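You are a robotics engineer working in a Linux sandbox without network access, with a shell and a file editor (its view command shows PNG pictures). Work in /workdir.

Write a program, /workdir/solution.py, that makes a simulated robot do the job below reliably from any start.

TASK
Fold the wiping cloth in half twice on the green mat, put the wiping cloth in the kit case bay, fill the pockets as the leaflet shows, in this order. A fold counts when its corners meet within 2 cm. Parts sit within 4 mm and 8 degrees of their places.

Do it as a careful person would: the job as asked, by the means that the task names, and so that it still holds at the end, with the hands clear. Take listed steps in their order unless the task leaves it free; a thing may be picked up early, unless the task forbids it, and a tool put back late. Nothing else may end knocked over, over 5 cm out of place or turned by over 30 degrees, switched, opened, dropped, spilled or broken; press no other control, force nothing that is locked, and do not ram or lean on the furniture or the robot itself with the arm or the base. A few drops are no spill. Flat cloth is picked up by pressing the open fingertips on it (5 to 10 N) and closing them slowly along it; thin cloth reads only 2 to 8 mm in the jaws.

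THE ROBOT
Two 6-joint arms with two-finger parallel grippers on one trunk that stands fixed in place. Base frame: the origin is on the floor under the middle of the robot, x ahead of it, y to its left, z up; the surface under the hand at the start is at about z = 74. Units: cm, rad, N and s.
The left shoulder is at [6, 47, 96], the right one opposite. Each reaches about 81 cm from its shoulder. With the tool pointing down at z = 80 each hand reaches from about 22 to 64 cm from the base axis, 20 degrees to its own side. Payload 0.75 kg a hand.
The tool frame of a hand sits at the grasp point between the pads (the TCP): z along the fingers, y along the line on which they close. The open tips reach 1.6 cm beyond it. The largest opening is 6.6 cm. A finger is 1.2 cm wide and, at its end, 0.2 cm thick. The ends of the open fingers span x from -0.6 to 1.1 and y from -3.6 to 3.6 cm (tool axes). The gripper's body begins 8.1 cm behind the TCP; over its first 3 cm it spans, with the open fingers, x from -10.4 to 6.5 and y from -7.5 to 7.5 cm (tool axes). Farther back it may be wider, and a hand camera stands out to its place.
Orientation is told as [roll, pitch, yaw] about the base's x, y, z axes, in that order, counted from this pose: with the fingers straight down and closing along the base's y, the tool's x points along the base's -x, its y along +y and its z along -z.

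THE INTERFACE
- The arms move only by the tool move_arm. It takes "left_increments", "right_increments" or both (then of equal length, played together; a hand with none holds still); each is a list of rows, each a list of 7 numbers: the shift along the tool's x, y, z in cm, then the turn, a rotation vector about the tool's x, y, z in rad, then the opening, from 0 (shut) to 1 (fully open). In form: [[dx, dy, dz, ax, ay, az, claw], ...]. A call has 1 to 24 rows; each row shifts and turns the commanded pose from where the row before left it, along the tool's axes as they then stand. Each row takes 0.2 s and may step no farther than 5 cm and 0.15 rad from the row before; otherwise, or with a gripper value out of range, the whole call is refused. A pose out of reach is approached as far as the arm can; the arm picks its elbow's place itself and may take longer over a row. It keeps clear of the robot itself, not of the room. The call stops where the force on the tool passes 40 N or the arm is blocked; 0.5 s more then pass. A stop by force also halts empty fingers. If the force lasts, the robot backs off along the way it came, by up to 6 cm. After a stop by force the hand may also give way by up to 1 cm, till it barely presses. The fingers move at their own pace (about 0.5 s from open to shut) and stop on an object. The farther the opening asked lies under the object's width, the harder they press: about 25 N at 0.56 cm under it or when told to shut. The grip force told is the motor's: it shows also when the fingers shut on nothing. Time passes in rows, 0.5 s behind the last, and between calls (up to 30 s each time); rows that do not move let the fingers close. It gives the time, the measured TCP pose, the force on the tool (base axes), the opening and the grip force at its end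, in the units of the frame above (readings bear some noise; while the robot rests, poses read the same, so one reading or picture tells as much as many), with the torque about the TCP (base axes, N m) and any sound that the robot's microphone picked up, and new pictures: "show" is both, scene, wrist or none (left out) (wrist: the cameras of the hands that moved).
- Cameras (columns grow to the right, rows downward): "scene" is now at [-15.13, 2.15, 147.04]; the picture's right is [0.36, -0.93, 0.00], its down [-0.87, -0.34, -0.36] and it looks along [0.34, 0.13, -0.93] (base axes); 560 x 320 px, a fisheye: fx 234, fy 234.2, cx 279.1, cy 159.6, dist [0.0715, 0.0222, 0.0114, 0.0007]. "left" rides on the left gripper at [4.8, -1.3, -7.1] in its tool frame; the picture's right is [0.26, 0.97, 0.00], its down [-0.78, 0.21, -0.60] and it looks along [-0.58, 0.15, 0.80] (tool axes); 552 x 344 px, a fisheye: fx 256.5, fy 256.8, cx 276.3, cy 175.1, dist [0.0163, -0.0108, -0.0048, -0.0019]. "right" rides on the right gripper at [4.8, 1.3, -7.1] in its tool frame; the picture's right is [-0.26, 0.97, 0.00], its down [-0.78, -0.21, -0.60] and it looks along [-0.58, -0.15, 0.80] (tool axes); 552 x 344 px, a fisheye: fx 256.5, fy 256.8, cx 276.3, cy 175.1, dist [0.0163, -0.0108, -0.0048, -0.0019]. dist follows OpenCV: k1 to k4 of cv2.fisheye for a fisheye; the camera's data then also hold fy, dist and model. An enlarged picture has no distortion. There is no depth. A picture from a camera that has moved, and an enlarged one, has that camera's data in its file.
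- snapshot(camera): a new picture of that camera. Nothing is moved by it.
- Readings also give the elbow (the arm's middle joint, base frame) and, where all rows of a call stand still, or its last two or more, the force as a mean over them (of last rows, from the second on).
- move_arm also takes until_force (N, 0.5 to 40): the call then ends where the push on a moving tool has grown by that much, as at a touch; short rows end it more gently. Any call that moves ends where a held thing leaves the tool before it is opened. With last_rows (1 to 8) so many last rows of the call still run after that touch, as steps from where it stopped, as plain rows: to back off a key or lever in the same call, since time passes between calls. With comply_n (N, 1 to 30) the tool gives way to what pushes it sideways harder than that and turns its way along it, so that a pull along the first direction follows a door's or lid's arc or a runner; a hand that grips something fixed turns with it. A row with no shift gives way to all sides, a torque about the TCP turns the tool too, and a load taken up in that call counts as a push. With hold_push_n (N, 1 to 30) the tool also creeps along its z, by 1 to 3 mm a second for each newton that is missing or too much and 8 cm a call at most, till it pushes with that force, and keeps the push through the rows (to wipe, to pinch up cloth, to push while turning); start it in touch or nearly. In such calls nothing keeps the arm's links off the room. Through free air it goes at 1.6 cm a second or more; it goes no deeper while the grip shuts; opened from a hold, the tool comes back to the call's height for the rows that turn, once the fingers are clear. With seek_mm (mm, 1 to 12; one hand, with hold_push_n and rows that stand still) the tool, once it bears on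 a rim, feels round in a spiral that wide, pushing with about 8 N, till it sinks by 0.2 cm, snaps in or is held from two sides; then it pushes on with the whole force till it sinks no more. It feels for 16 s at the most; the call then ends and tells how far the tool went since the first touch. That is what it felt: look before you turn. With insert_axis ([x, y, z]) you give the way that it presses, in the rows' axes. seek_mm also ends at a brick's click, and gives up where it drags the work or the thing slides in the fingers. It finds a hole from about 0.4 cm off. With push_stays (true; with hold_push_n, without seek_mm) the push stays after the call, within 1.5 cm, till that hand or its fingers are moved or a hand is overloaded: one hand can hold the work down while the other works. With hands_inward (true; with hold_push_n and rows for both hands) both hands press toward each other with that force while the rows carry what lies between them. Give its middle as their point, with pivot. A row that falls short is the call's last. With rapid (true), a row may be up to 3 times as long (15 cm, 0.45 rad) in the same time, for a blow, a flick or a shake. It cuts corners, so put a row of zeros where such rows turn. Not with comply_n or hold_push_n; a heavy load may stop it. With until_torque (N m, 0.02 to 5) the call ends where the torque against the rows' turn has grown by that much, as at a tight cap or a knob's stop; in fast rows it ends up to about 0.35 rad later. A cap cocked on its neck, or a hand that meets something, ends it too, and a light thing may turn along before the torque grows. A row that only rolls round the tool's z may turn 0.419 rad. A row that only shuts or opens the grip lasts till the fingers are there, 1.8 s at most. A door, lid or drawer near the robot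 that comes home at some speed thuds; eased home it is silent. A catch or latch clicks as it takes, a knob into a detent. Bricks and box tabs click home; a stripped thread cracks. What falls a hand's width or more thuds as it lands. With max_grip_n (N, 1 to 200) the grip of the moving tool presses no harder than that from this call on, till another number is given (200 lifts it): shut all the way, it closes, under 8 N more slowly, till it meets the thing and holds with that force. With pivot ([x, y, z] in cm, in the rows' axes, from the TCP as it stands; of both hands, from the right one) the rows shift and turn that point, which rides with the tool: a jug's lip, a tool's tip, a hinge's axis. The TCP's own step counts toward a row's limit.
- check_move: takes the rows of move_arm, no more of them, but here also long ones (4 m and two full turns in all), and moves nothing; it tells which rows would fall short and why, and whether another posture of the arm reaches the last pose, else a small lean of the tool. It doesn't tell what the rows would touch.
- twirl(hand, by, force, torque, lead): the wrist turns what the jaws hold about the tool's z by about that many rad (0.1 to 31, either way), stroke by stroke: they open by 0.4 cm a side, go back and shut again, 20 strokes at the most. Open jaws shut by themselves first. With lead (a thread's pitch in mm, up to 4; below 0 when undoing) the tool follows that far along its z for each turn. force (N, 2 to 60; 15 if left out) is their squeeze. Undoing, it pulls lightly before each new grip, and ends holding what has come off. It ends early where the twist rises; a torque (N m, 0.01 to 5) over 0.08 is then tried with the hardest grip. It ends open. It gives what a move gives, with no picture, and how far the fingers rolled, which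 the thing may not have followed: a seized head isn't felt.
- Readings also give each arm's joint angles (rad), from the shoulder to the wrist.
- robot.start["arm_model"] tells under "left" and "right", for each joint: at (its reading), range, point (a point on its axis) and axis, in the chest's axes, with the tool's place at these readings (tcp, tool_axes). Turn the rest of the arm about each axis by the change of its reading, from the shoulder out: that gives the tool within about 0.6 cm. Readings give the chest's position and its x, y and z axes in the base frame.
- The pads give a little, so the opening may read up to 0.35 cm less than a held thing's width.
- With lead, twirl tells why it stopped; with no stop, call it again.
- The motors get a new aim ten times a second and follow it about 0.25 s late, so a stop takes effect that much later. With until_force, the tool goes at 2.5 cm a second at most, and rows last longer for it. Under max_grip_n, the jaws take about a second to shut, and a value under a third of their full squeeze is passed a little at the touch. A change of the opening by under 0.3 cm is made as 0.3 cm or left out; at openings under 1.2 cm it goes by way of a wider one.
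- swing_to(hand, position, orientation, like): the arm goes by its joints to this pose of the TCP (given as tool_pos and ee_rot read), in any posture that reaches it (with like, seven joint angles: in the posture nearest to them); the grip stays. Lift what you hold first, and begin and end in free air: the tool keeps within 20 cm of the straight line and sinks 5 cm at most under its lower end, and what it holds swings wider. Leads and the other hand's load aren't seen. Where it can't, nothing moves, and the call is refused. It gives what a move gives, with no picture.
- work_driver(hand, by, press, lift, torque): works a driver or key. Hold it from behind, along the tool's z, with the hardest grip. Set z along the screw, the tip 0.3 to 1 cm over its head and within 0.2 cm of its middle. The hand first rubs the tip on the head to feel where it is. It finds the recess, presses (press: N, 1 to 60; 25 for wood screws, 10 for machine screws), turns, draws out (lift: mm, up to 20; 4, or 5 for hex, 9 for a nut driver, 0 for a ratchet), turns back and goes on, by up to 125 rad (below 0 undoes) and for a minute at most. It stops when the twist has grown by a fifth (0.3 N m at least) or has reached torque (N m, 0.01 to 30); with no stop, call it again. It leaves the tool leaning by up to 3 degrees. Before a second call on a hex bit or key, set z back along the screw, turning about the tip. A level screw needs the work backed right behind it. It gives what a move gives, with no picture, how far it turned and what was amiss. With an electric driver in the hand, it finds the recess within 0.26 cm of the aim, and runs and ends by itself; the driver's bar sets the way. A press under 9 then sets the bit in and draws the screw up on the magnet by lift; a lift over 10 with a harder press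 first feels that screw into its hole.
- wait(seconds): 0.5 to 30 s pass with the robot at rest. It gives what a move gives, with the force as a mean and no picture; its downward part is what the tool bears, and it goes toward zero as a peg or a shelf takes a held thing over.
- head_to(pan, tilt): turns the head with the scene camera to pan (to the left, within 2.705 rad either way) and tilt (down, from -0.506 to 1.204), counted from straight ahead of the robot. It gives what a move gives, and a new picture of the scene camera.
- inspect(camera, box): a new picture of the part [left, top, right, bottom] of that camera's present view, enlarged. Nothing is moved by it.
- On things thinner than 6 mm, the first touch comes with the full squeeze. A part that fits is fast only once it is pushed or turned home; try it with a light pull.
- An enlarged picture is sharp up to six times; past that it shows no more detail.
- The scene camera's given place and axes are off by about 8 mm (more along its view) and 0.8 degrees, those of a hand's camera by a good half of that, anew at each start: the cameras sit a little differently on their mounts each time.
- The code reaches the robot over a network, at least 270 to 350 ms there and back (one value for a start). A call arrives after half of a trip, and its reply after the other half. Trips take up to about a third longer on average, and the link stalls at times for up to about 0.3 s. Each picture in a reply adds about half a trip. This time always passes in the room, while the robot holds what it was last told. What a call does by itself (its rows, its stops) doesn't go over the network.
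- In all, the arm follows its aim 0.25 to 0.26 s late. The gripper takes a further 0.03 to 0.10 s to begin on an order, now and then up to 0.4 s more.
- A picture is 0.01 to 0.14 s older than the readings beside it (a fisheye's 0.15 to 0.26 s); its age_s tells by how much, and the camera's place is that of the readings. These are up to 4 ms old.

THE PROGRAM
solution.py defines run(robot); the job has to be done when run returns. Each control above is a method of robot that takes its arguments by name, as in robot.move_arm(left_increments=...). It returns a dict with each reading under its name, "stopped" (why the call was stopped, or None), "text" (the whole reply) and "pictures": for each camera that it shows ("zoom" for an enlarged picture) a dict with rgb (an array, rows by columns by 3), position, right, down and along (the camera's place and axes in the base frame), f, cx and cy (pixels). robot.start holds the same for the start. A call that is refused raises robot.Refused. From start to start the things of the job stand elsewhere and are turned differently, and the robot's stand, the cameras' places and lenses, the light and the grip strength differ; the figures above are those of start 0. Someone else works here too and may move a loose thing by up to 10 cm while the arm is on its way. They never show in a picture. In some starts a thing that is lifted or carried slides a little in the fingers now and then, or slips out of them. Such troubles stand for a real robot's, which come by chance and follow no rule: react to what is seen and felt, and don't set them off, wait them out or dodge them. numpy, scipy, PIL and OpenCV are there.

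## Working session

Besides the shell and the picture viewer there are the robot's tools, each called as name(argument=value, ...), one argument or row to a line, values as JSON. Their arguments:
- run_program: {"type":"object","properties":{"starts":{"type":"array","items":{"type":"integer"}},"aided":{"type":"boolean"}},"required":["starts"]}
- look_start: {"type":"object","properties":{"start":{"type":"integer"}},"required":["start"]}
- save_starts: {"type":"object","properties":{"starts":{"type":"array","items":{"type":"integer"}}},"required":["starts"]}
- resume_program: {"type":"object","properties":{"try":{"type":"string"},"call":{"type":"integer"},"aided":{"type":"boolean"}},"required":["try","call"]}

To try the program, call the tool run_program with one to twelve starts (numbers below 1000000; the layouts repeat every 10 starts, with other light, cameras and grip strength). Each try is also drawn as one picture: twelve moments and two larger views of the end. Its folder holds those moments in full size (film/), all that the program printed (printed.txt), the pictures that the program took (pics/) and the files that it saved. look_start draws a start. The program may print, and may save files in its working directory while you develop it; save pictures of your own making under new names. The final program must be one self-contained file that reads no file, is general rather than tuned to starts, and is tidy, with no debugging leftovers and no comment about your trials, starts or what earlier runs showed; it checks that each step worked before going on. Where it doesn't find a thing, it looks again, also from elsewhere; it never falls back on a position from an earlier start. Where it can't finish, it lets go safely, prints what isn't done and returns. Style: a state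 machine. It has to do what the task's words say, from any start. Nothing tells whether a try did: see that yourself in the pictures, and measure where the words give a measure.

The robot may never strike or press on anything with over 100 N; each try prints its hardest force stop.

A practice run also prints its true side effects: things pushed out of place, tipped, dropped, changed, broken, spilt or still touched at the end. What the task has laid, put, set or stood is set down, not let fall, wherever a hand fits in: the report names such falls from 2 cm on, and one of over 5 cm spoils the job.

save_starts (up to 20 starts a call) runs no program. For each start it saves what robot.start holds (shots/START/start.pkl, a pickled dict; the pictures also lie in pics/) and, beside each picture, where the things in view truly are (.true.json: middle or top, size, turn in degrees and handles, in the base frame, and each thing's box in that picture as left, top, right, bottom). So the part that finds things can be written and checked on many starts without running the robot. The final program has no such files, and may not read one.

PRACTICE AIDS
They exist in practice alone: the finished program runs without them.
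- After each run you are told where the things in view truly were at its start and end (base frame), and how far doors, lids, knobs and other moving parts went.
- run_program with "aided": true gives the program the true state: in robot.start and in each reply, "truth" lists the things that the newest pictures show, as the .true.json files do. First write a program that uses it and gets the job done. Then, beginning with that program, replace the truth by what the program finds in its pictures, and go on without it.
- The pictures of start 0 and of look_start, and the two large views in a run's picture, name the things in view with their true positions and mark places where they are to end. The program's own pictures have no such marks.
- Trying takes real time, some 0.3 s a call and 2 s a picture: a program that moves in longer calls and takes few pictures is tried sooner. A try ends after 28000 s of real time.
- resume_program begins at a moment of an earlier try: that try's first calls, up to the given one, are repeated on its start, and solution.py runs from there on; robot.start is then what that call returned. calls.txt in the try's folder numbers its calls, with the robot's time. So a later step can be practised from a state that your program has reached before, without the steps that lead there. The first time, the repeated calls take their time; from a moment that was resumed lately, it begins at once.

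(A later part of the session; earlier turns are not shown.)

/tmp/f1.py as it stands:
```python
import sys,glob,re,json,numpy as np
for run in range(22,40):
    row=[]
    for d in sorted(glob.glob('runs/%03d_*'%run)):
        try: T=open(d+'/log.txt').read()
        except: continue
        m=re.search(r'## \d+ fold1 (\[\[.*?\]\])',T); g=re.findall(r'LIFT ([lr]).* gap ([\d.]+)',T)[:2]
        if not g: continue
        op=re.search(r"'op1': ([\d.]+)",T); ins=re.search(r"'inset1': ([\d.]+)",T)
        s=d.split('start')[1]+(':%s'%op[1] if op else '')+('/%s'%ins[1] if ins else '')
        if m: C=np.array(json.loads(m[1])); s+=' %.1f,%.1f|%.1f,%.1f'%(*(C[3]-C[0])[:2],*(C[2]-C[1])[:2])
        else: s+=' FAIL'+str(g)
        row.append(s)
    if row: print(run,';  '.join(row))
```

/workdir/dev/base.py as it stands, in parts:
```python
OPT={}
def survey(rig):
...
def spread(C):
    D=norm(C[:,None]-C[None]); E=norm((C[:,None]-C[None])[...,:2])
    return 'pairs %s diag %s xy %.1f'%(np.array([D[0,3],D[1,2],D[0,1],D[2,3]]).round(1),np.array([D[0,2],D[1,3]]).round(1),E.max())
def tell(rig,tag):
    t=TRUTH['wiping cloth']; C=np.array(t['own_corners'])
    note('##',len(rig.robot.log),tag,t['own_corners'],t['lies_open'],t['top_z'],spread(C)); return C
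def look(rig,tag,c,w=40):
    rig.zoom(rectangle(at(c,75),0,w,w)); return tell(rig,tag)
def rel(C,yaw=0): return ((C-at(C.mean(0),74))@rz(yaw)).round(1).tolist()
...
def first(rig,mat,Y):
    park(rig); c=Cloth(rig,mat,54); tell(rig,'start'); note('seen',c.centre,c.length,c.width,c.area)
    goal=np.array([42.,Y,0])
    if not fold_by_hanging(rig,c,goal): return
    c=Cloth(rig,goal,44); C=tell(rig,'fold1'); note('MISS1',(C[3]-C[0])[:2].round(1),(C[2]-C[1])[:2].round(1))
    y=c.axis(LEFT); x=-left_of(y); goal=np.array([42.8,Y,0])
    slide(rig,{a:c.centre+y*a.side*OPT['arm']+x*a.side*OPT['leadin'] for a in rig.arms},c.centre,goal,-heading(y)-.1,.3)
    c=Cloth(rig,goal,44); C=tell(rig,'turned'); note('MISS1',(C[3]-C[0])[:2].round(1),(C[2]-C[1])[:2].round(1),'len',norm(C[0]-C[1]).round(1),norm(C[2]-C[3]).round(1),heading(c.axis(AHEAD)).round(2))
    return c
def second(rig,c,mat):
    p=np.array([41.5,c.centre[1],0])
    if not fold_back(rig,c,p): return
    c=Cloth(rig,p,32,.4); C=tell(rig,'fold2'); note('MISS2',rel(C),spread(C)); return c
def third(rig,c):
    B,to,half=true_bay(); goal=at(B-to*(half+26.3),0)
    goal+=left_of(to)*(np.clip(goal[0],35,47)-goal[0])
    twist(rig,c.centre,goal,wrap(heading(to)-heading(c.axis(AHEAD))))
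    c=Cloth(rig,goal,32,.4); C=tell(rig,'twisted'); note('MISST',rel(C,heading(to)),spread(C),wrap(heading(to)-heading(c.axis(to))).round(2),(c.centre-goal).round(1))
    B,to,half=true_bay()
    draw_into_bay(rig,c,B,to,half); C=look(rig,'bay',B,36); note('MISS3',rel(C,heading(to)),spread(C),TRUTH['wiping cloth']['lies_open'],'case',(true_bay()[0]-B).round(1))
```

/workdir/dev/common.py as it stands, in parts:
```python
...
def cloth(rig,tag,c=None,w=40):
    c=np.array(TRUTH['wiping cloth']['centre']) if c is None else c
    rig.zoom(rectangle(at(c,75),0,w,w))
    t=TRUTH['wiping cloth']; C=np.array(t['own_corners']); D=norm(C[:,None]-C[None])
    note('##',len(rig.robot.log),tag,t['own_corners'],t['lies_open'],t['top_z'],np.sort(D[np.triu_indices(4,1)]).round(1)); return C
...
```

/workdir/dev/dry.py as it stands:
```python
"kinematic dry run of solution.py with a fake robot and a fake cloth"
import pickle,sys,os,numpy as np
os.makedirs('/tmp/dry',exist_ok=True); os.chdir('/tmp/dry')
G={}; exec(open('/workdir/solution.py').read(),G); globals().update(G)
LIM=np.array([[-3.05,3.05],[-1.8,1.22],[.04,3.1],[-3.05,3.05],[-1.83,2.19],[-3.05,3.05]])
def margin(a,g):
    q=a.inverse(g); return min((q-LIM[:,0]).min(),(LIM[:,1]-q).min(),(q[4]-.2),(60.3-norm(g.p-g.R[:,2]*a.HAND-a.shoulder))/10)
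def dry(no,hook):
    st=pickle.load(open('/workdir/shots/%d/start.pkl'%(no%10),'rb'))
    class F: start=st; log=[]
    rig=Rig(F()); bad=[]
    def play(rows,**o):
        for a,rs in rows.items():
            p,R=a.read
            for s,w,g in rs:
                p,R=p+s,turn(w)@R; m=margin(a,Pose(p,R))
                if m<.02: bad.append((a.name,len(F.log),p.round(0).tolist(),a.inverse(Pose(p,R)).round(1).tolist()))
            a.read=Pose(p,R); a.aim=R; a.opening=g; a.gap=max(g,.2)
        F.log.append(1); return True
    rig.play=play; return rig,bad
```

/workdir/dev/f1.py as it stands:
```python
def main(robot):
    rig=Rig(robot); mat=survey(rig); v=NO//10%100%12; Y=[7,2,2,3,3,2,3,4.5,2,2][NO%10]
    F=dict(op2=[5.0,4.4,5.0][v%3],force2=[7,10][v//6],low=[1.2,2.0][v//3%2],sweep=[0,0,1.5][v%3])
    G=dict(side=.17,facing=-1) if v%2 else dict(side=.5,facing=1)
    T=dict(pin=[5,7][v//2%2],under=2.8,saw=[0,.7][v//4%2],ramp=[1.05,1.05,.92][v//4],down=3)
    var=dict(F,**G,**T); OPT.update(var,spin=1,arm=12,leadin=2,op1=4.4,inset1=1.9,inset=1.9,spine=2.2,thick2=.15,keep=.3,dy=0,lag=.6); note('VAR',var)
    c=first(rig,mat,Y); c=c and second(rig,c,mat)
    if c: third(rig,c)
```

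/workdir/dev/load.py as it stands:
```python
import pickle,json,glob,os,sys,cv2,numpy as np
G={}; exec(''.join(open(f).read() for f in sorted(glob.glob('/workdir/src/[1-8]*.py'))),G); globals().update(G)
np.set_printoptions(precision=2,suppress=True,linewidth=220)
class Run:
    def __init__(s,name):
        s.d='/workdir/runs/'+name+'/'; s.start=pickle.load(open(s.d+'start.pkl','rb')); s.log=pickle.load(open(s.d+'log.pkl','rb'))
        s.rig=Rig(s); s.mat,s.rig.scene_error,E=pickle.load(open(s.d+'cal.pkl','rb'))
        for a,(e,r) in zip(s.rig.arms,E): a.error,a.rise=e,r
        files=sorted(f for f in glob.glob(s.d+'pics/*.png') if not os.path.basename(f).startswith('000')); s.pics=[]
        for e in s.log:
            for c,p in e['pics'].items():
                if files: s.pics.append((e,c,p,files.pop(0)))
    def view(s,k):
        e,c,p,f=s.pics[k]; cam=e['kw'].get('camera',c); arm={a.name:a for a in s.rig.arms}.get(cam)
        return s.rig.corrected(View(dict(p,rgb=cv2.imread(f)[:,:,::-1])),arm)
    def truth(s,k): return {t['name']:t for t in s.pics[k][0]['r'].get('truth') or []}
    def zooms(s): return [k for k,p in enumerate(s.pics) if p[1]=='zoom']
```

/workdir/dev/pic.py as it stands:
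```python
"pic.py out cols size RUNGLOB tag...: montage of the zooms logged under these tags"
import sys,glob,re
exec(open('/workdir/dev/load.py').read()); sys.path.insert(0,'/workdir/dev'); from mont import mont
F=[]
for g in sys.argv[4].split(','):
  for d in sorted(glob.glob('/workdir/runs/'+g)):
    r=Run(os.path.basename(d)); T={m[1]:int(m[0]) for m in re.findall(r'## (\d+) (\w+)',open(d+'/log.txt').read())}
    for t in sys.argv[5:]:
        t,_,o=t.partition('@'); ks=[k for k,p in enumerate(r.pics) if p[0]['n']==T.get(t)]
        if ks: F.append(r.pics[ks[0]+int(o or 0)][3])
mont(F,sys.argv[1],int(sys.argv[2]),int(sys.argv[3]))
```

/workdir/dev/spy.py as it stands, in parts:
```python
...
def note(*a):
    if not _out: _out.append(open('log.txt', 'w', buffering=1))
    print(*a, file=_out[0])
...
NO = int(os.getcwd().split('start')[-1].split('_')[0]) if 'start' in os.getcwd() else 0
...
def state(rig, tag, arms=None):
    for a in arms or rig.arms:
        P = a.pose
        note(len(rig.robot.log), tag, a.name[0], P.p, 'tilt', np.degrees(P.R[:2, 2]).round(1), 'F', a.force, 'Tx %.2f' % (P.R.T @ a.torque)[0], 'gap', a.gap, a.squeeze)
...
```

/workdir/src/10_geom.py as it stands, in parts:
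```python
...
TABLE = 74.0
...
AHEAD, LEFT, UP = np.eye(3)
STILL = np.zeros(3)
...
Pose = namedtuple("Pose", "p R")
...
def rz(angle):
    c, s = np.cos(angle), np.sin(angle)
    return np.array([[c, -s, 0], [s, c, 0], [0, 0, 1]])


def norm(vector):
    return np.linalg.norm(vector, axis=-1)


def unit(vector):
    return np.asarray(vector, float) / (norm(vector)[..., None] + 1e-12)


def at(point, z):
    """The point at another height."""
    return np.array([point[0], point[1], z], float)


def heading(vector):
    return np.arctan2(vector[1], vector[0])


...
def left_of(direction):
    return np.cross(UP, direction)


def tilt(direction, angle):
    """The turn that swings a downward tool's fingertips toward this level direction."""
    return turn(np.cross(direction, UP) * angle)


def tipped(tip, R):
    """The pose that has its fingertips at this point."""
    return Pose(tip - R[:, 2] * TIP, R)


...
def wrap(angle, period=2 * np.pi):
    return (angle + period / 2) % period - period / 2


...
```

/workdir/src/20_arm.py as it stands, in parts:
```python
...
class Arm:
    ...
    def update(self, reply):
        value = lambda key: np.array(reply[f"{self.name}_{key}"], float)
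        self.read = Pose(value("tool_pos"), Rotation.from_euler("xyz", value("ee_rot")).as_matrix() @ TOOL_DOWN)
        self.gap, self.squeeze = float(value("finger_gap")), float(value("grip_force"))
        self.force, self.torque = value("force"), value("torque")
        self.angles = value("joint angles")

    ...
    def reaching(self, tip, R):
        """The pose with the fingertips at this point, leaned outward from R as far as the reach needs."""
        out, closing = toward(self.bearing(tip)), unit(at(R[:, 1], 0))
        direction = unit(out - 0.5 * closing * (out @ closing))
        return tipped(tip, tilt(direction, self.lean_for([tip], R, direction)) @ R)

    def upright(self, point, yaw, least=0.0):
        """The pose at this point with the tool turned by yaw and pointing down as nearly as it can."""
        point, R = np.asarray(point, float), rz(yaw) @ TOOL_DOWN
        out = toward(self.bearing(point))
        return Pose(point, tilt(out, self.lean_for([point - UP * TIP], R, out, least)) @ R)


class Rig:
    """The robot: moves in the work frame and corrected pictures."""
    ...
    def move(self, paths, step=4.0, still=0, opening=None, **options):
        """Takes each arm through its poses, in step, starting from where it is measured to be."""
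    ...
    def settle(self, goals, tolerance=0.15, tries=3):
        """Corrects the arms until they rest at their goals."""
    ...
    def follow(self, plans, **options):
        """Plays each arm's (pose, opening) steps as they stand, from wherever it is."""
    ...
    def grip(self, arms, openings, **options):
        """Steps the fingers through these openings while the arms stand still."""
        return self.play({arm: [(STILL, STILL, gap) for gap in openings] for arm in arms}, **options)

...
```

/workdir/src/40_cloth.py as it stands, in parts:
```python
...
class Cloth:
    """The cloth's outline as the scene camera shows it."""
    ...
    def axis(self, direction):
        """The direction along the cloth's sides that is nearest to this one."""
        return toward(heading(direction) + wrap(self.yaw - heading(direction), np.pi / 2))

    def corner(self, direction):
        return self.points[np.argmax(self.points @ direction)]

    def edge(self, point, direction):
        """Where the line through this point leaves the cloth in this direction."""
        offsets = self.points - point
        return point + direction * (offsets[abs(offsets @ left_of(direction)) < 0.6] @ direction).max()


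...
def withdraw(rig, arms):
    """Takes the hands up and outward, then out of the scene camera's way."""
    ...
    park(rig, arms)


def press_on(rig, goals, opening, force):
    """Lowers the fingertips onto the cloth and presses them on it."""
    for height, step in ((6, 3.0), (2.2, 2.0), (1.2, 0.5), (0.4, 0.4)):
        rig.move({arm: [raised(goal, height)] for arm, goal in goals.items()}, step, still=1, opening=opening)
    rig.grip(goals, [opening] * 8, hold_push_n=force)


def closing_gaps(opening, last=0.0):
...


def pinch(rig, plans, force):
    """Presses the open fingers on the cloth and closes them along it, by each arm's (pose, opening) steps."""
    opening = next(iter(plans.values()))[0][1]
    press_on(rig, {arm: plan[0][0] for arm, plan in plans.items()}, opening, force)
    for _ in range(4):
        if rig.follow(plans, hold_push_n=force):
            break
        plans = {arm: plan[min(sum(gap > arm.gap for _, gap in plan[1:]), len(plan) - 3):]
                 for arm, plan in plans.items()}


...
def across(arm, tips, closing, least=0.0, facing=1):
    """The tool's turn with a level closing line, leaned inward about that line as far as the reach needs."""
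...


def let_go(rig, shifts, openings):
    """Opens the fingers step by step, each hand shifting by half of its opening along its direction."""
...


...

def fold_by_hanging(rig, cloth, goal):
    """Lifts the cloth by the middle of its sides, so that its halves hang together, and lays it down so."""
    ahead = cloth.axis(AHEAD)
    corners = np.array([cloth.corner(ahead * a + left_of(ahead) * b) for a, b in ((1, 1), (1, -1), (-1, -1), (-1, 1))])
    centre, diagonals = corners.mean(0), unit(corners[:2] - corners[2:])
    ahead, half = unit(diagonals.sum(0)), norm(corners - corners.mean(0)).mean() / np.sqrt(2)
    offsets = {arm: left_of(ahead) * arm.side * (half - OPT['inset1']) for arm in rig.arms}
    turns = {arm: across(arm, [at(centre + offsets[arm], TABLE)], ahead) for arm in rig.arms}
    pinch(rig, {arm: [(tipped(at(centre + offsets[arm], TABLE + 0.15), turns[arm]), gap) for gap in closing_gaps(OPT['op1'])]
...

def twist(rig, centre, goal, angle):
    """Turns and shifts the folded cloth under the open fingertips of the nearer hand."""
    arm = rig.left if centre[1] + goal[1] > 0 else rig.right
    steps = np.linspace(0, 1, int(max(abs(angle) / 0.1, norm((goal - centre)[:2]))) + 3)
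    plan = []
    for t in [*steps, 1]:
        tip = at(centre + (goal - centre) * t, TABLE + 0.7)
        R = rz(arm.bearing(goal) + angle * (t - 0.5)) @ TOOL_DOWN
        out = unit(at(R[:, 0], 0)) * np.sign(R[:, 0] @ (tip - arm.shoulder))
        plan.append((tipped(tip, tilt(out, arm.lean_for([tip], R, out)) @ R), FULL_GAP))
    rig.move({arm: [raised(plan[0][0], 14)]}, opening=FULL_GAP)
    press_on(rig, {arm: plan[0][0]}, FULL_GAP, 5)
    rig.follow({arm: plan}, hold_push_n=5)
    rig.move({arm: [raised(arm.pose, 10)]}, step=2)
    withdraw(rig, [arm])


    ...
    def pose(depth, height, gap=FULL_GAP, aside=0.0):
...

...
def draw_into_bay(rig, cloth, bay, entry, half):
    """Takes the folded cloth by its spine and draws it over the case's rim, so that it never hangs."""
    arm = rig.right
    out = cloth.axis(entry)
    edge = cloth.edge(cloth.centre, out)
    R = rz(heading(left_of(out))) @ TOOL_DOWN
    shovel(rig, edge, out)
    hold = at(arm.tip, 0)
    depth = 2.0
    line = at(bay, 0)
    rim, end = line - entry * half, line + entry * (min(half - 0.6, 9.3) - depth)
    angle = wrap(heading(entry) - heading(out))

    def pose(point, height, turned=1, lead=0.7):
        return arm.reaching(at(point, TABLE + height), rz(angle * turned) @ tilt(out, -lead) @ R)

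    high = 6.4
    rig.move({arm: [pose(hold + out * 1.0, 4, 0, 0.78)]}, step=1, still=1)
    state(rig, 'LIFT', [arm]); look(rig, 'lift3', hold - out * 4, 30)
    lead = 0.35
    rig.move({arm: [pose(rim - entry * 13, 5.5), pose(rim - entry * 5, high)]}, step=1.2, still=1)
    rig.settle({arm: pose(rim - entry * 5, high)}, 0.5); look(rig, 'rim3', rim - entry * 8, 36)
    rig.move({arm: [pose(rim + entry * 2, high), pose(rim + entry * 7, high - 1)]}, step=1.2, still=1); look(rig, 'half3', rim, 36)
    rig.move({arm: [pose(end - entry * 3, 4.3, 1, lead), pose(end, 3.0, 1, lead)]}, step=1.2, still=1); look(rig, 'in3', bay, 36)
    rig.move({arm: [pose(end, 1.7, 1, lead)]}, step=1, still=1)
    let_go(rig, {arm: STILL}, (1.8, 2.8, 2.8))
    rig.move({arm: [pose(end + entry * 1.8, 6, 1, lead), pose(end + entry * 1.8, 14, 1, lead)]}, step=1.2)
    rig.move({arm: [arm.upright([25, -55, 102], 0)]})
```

```bash
cd /workdir && python3 dev/pic.py view/a.png 6 300 '033_start1,033_start101,033_start56,033_start67,033_start78' shut3 lift3 rim3 half3 in3 bay; grep -h -E "down |under |shut |LIFT r|case" runs/033_start{1,101,23,89,94,12}/log.txt | cut -c1-230
```

```text
30 LIFT r [ 47.8  -13.62  79.93] tilt [-2.3 -1.1] F [-1.2  5.5 -2.5] Tx 0.09 gap 0.26 7.0
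58 LIFT r [31.29 -4.21 79.95] tilt [-0.9 26.3] F [-0.1  9.1 -2.9] Tx 0.11 gap 0.33 10.1
down [-1.18  0.02 74.37] [-4.4 -3.5  5.8]
under [ 2.37 -0.89 74.39]
shut [ 2.77  0.03 74.52] 0.41
107 LIFT r [44.39 -3.5  77.36] tilt [12.3 37.2] F [ 3.6  3.2 -4.6] Tx -0.01 gap 0.33 32.9
MISS3 [[-2.9, 0.5, 0.5], [1.7, 0.0, 1.3], [1.2, 0.3, 0.8], [-0.0, -0.9, 0.5]] pairs [3.2 0.7 4.6 1.8] diag [4.1 2.1] xy 4.6 0.29 case [0. 0. 0.]
30 LIFT r [ 47.9  -13.72  79.63] tilt [-2.6 -1.4] F [-0.6  3.5 -3. ] Tx 0.10 gap 0.19 32.7
58 LIFT r [31.42 -4.61 79.24] tilt [-1.5 25.5] F [-1.1  5.7 -1.6] Tx 0.09 gap 0.29 3.7
down [-1.3   0.05 74.23] [-3.4 -4.4  6.2]
under [ 2.7  -0.25 74.25]
shut [ 3.01  0.19 74.54] 0.61
107 LIFT r [45.15 -3.42 76.89] tilt [ 9.1 37.8] F [ 4.2  2.8 -4.5] Tx -0.06 gap 0.32 33.4
MISS3 [[-2.6, 0.6, 0.5], [0.9, 0.7, 0.9], [-0.3, 0.9, 0.8], [2.1, -2.1, 0.6]] pairs [5.4 1.2 3.5 3.8] diag [2.4 3. ] xy 5.4 0.29 case [0. 0. 0.]
30 LIFT r [36.23 -7.58 80.32] tilt [-2.2 -1.4] F [ 0.1  6.  -3.8] Tx 0.07 gap 0.22 29.0
58 LIFT r [30.31 -1.55 79.56] tilt [ 1.2 25.7] F [-0.2  6.6 -3. ] Tx 0.01 gap 0.28 6.4
down [-1.33  0.03 74.46] [-5.3 -3.8  5.2]
under [ 2.72 -0.09 74.6 ]
shut [ 2.84  0.24 74.5 ] 0.64
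107 LIFT r [39.33 -5.42 77.73] tilt [-1.9 39.8] F [ 3.9  4.4 -4. ] Tx -0.00 gap 0.3 28.7
MISS3 [[-5.6, 4.6, 0.5], [3.5, -0.9, 0.8], [1.2, -1.6, 0.7], [0.9, -2.1, 0.5]] pairs [ 9.3  2.4 10.7  0.7] diag [9.3 3. ] xy 10.7 0.32 case [0. 0. 0.]
30 LIFT r [ 42.07 -14.52  80.44] tilt [-1.9 -1.1] F [ 0.5  3.2 -2.9] Tx 0.08 gap 0.22 33.1
58 LIFT r [31.89 -3.2  79.77] tilt [-0.4 26.2] F [ 0.5 11.3 -2. ] Tx 0.10 gap 0.29 8.0
down [-1.49 -0.19 74.3 ] [-5.4 -4.1  7.6]
under [ 1.08 -0.99 74.35]
shut [ 2.65 -0.52 75.11] 0.21
107 LIFT r [37.23 -8.2  77.64] tilt [-12.6  37.6] F [ 1.7  1.8 -3.4] Tx 0.03 gap 0.19 24.8
MISS3 [[-3.9, 0.6, 1.0], [-0.5, 1.9, 0.9], [-0.5, 1.3, 1.9], [5.0, -3.8, 2.7]] pairs [10.   1.2  3.7  7.5] diag [3.6 8.1] xy 9.9 0.33 case [0. 0. 0.]
30 LIFT r [47.44 -7.59 79.71] tilt [-2.8 -1.7] F [-1.1  5.3 -3.1] Tx 0.10 gap 0.24 3.7
58 LIFT r [30.58 -2.67 79.54] tilt [-1.2  7.8] F [ 0.   5.9 -0.7] Tx -0.10 gap 0.28 10.5
down [-1.42 -0.19 74.08] [-6.8 -4.8  7.5]
under [ 0.72 -1.32 74.14]
shut [ 2.58 -0.41 74.83] 0.32
107 LIFT r [42.04 -2.29 76.99] tilt [-11.9  37.9] F [ 5.3  4.5 -3.3] Tx -0.05 gap 0.3 33.5
MISS3 [[-2.2, 0.9, 0.5], [0.4, 1.9, 0.7], [0.1, 0.1, 0.6], [1.7, -2.9, 0.8]] pairs [5.5 1.8 2.7 3.4] diag [2.5 5. ] xy 5.5 0.3 case [0. 0. 0.]
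30 LIFT r [ 46.41 -11.53  79.7 ] tilt [-2.3 -1.6] F [-1.6  2.8 -2.4] Tx 0.11 gap 0.23 22.8
58 LIFT r [31.58 -4.95 80.09] tilt [-1.6  8.2] F [-0.8  6.2 -3. ] Tx -0.12 gap 0.19 17.4
down [-1.38 -0.02 74.24] [-8.  -5.5  5.9]
under [ 1.61 -0.75 74.31]
shut [ 2.32 -0.28 74.26] 0.68
107 LIFT r [45.52 -1.18 77.05] tilt [-11.3  37.9] F [ 6.   4.6 -3.2] Tx -0.03 gap 0.42 22.7
MISS3 [[-5.0, 8.6, 1.0], [11.9, 7.9, 1.3], [-3.3, -7.8, 0.7], [-3.6, -8.8, 0.6]] pairs [17.4 21.8 16.9  1. ] diag [16.5 22.8] xy 22.8 0.33 case [0. 0. 0.]
```

View /workdir/view/a.png

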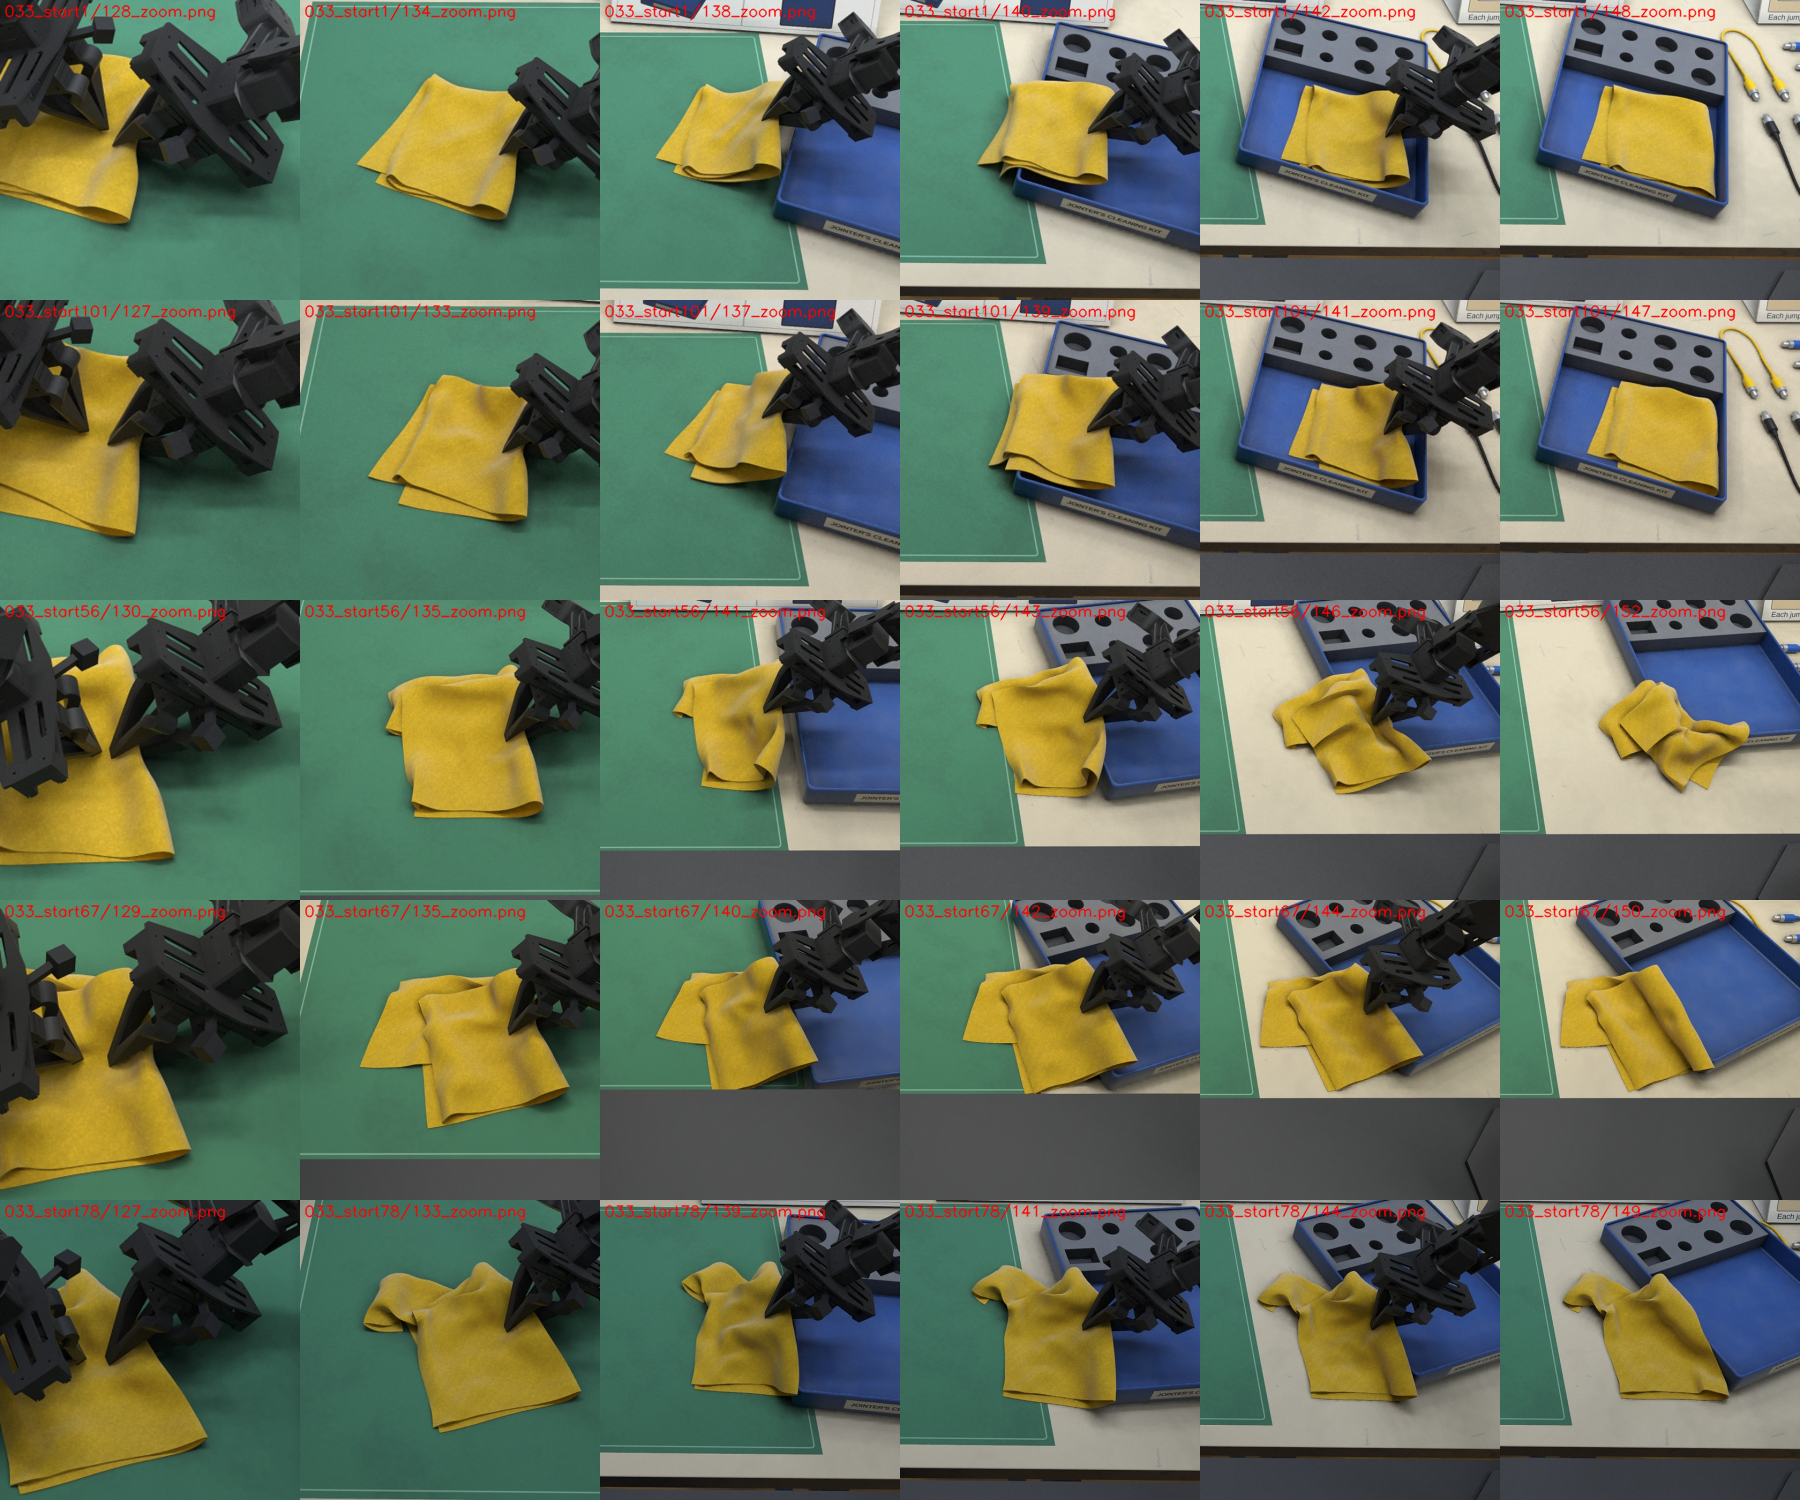

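```bash
cd /workdir && cp src/40_cloth.py dev/old_cloth_033.py && python3 - <<'E'
import re
s=open('src/40_cloth.py').read()
a=s.index('def fold_by_hanging'); b=s.index('def twist')
new='''def downward(arms):
    """The option that makes the hands press straight down, however they lean."""
    return dict(insert_axis=[float(v) for v in unit(sum(arm.aim.T @ -UP for arm in arms))])


def frame_of(cloth):
    """The middle of the cloth's corners, the direction of its sides that run ahead, and their length."""
    ahead = cloth.axis(AHEAD)
    corners = np.array([cloth.corner(ahead * a + left_of(ahead) * b) for a, b in ((1, 1), (1, -1), (-1, -1), (-1, 1))])
    sides = corners[:2] - corners[:1:-1]
    if cloth.width > 0.8 * cloth.length:
        return corners.mean(0), unit(unit(corners[:2] - corners[2:]).sum(0)), norm(corners - corners.mean(0)).mean() * np.sqrt(2)
    return corners.mean(0), unit(sides.sum(0)), norm(sides).mean()


def push_up_ruck(rig, cloth, span, base):
    """Pushes the strip's halves toward each other under a fingertip each, so that both layers rise between them."""
    centre, ahead, _ = frame_of(cloth)
    centre = centre + left_of(ahead) * OPT['rucky'] + ahead * OPT['shift']
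    plans = {}
    for arm in rig.arms:
        tips = [at(centre + ahead * arm.side * half + left_of(ahead) * arm.side * -0.4, TABLE + 0.5) for half in [*np.linspace(span, base, 8), base, base]]
        R = across(arm, tips, ahead, 0.66, -1)
        plans[arm] = [(tipped(tip, R), 0.0) for tip in tips]
    rig.move({arm: [arm.upright([36, 28 * arm.side, 98], 0.3 * arm.side)] for arm in rig.arms}, opening=0)
    rig.move({arm: [Pose(plan[0][0].p + [0, 5 * arm.side, 12], plan[0][0].R)] for arm, plan in plans.items()})
    down = press_on(rig, {arm: plan[0][0] for arm, plan in plans.items()}, 0.0, OPT['fr'], True)
    tips = lambda: [(rz(-heading(ahead)) @ (arm.tip - centre)).round(1) for arm in rig.arms]
    note('ruck0', tips()); look(rig, 'ruck0', centre, 36)
    rig.follow(plans, **down)
    note('ruck1', tips()); look(rig, 'ruck1', centre, 36)
    rig.move({arm: [Pose(arm.pose.p + UP * 8 + ahead * arm.side * 1.5, arm.pose.R)] for arm in plans}, step=2)
    rig.move({arm: [arm.upright([40, 30 * arm.side, 96], 1.2 * arm.side)] for arm in rig.arms})


def fold_by_hanging(rig, cloth, goal, insets, opening, force, side=0.0, lead=0.4, shift=0.0, first=0.0):
    """Lifts the cloth by the middle of its sides, so that its halves hang together, and lays it down so."""
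    centre, ahead, length = frame_of(cloth)
    centre, left = centre + ahead * shift, left_of(ahead)
    if side:
        offsets = {arm: np.mean([cloth.edge(centre + ahead * k, left * arm.side) for k in (-6, 6)], 0) - centre - left * arm.side * inset for arm, inset in zip(rig.arms, insets)}
    else:
        offsets = {arm: left * arm.side * (length / 2 - inset) for arm, inset in zip(rig.arms, insets)}
    turns = {arm: across(arm, [at(centre + offsets[arm], TABLE)], ahead, side, -1 if side else 1) for arm in rig.arms}
    if side:
        rig.move({arm: [arm.upright([38, 28 * arm.side, 97], 0.8 * arm.side)] for arm in rig.arms}, opening=opening)
        rig.move({arm: [arm.reaching(at(centre + offsets[arm] + left * arm.side * 3, 86), turns[arm])] for arm in rig.arms})
    plans = {arm: [(tipped(at(centre + offsets[arm], TABLE + 0.15 + 0.5 * side), turns[arm]), gap) for gap in closing_gaps(opening)] for arm in rig.arms}
    if first:
        pinch(rig, {rig.left: plans.pop(rig.left)}, force)
        rig.move({rig.left: [tipped(at(centre + offsets[rig.left] - left * 0.5, TABLE + first + 2), turns[rig.left])]}, step=1.5, still=1)
        look(rig, 'ruck2', centre, 36)
    pinch(rig, plans, force, bool(side))
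    note('tips', *[rz(-heading(ahead)) @ (arm.tip - centre - offsets[arm]) for arm in rig.arms], 'length', length)
    if side: look(rig, 'pinched', centre, 36)

    def go(*stations, **options):
        rig.move({arm: [arm.reaching(at(point + rz(-heading(ahead) * turned) @ offsets[arm] * 0.99, TABLE + height),
                                     tilt(AHEAD, lean * lead) @ rz(-heading(ahead) * turned) @ turns[arm])
                        for point, height, turned, lean in stations] for arm in rig.arms}, **options)

    go((centre, 7, 0, 0), step=1.5, still=1)
    state(rig, 'LIFT')
    if min(arm.gap for arm in rig.arms) < 0.1:
        return False
    drop = (length - opening) / 2 + 0.5
    loop = 16.65 - drop
    end = goal - AHEAD * (drop - 8.25)
    begin = end + AHEAD * (drop + 3)
    go((centre, drop + 4, 0, 0), step=2)
    go(*[(centre + (begin - centre) * t, drop + 4, t, 0) for t in (0.25, 0.5, 0.75, 1)], step=2, still=3)
    if side: look(rig, 'hang', begin + AHEAD * 8, 40)
    go((begin, drop + 0.9, 1, 0), (end + AHEAD * (drop - 2), drop - 2.4, 1, 0.2), (end + AHEAD * drop / 2, drop / 2, 1, 0.7),
       (end + AHEAD * 2, 2.6 + side, 1, 1), (end, 1.1 + 2 * side, 1, 1), step=1.2, still=1)
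    if side: look(rig, 'laid', goal, 30)
    let_go(rig, {arm: -AHEAD for arm in rig.arms}, (1.5, 2.6, 2.6))
    go((end - AHEAD * (loop + 1), 2.6 + 2 * side, 1, 1), (end - AHEAD * (loop + 2), 10, 1, 1), step=1.2)
    withdraw(rig, rig.arms)
    return True


'''
s=s[:a]+new+s[b:]
s=s.replace('''def press_on(rig, goals, opening, force):''','''def press_on(rig, goals, opening, force, plumb=False):''')
s=s.replace('''    rig.grip(goals, [opening] * 8, hold_push_n=force)
''','''    push = dict(hold_push_n=force, **(downward(goals) if plumb else {}))
    rig.grip(goals, [opening] * 8, **push)
    return push
''')
s=s.replace('def pinch(rig, plans, force):','def pinch(rig, plans, force, plumb=False):')
s=s.replace('''    press_on(rig, {arm: plan[0][0] for arm, plan in plans.items()}, opening, force)
    for _ in range(4):
        if rig.follow(plans, hold_push_n=force):''','''    push = press_on(rig, {arm: plan[0][0] for arm, plan in plans.items()}, opening, force, plumb)
    for _ in range(4):
        if rig.follow(plans, **push):''')
a=s.index('    high = 6.4'); b=s.index('    let_go(rig, {arm: STILL}, (1.8')
s=s[:a]+'''    rig.move({arm: [pose(hold + out * 1.0, 4, 0, 0.78)]}, step=1, still=1)
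    state(rig, 'LIFT', [arm]); look(rig, 'lift3', hold - out * 4, 30)
    lead = 0.35
    if OPT['hang3']:
        drop = 14.0
        rig.move({arm: [pose(hold - out * 2, 11, 0, 0.5), pose(hold - out * 6, drop + 7, 0, 0.1), pose(end - entry * (drop + 1.5), drop + 7, 1, 0)]}, step=1.5, still=4); look(rig, 'rim3', rim, 36)
        rig.move({arm: [pose(end - entry * (drop + 1.5), drop + 1.3, 1, 0), pose(end - entry * (drop - 3), drop - 2, 1, 0.1), pose(end - entry * drop / 2, drop / 2 + 1, 1, 0.35)]}, step=1.2, still=1); look(rig, 'half3', rim, 36)
    else:
        high = 9.0
        rig.move({arm: [pose(rim - entry * 13, 6.5), pose(rim - entry * 5, high)]}, step=1.2, still=1)
        rig.settle({arm: pose(rim - entry * 5, high)}, 0.5); look(rig, 'rim3', rim - entry * 8, 36)
        rig.move({arm: [pose(rim + entry * 3, high), pose(rim + entry * 8, high - 2)]}, step=1.2, still=1); look(rig, 'half3', rim, 36)
    rig.move({arm: [pose(end - entry * 3, 4.3, 1, lead), pose(end, 3.0, 1, lead)]}, step=1.2, still=1); look(rig, 'in3', bay, 36)
    rig.move({arm: [pose(end, 1.7, 1, lead)]}, step=1, still=1)
'''+s[b:]
open('src/40_cloth.py','w').write(s)
s=open('dev/base.py').read()
s=s.replace("if not fold_by_hanging(rig,c,goal): return","if not fold_by_hanging(rig,c,goal,(1.9,1.9),4.4,6): return")
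a=s.index('def second'); b=s.index('def third')
s=s[:a]+'''def second(rig,c,mat):
    p=np.array([42.5,c.centre[1],0])
    if OPT['span']:
        push_up_ruck(rig,c,OPT['span'],OPT['base']); c=Cloth(rig,c.centre,44); tell(rig,'ruck2')
    if not fold_by_hanging(rig,c,p,OPT['insets'],OPT['op2'],OPT['f2'],.17,.25,OPT['shift'],OPT['first']): return
    c=Cloth(rig,p,32,.4); C=tell(rig,'fold2'); note('MISS2',rel(C),spread(C)); return c if c.length<21 else None
'''+s[b:]
s=s.replace("wrap(heading(to)-heading(c.axis(AHEAD))))","wrap(heading(to)-heading(c.axis(-AHEAD))))")
open('dev/base.py','w').write(s)
open('dev/f1.py','w').write('''def main(robot):
    rig=Rig(robot); mat=survey(rig); v=NO//10%100%12; Y=[7,2,2,3,3,2,3,4.5,2,2][NO%10]
    F=dict(span=[4.3,6.3,4.3][v%3],base=[2.9,4.2,2.2][v%3],op2=[5.8,6.6,4.6][v%3],fr=[4,7,10,0][v//3],f2=6,first=0)
    if v>=9: F=dict(span=0,op2=[4.4,6.4,6.4][v-9],f2=7,first=[4,4,6][v-9])
    T=dict(pin=5,under=2.8,saw=0,ramp=1.05,down=3,hang3=v%2)
    var=dict(F,**T); OPT.update(var,spin=1,arm=12,leadin=2,insets=(2.0,2.2),shift=0,rucky=0); note('VAR',var)
    c=first(rig,mat,Y); c=c and second(rig,c,mat)
    if c: third(rig,c)
''')
E
dev/build.sh dev/base.py dev/f1.py; cat dev/k.py
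```

```text
built
exec(open('/workdir/dev/dry.py').read())
import json,glob,traceback
def fake(centre,l,w,yaw=0):
    c=Cloth0.__new__(Cloth0); c.points=level_grid(at(centre,0),yaw,l,w,.2).reshape(-1,3); c.centre=at(centre,0); c.length,c.width,c.yaw,c.area=l,w,yaw,l*w; return c
Cloth0=Cloth; O=dict(OPT)
for no in range(10):
    T={t['name']:t for t in (lambda j:j if isinstance(j,list) else j['things'])(json.load(open(glob.glob('/workdir/shots/%d/pics/*scene*.true.json'%no)[0])))}
    if 'kit case bay' not in T: print('no bay',no); continue
    rig,bad=dry(no,None); G['TRUTH'].update(T); G['Rig']=lambda r:rig; G['note']=lambda *a:None; rig.zoom=rig.snapshot=lambda *a:None
    mat=np.array(T['green mat']['top']); G['survey']=lambda r:mat; C=np.array(T['wiping cloth']['own_corners'])
    for G["NO"] in [no+10*v for v in map(int,sys.argv[1:])]:
        n=[0]; rig.robot.log.clear(); G['OPT'].update(O)
        def cl(rig,c,*a):
            n[0]+=1; k=n[0]
            if k==1: return fake(C.mean(0),32.3,32.3,heading(C[2]-C[1]))
            if k==2: return fake(c,16,32.3)
            if k==3: cl.c=c; return fake(c,32.3,16)
            if k in (4,5): return fake(c,16,16)
            return fake(c,16,16,heading(G['true_bay']()[1]))
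        G['Cloth']=cl
        try: G['main'](None)
        except Exception: print(no,G['NO']," ".join(traceback.format_exc().split()[-40:])[-190:])
        seen=set()
        for b in bad:
            if (b[0],b[1]//4) not in seen: print(G['NO'],b); seen.add((b[0],b[1]//4))
        bad.clear()
```

```bash
cd /workdir && sed -i 's/            if k in (4,5): return fake(c,16,16)/            if G["OPT"].get("span"):\n                if k==4: return fake(c,29,16)\n                k-=1\n            if k==4: return fake(c,16,16)/' dev/k.py && cp dev/k.py /tmp/k.py && timeout 500 python3 /tmp/k.py 0 1 9 2>&1 | tail -40
```

```text
1 ('left', 57, [47.0, 4.0, 87.0], [-0.8, 1.1, 0.4, 0.0, 1.6, -0.6])
11 ('left', 57, [47.0, 4.0, 87.0], [-0.8, 1.1, 0.4, 0.0, 1.6, -0.6])
91 ('left', 54, [47.0, 4.0, 87.0], [-0.8, 1.1, 0.4, 0.0, 1.6, -0.6])
```

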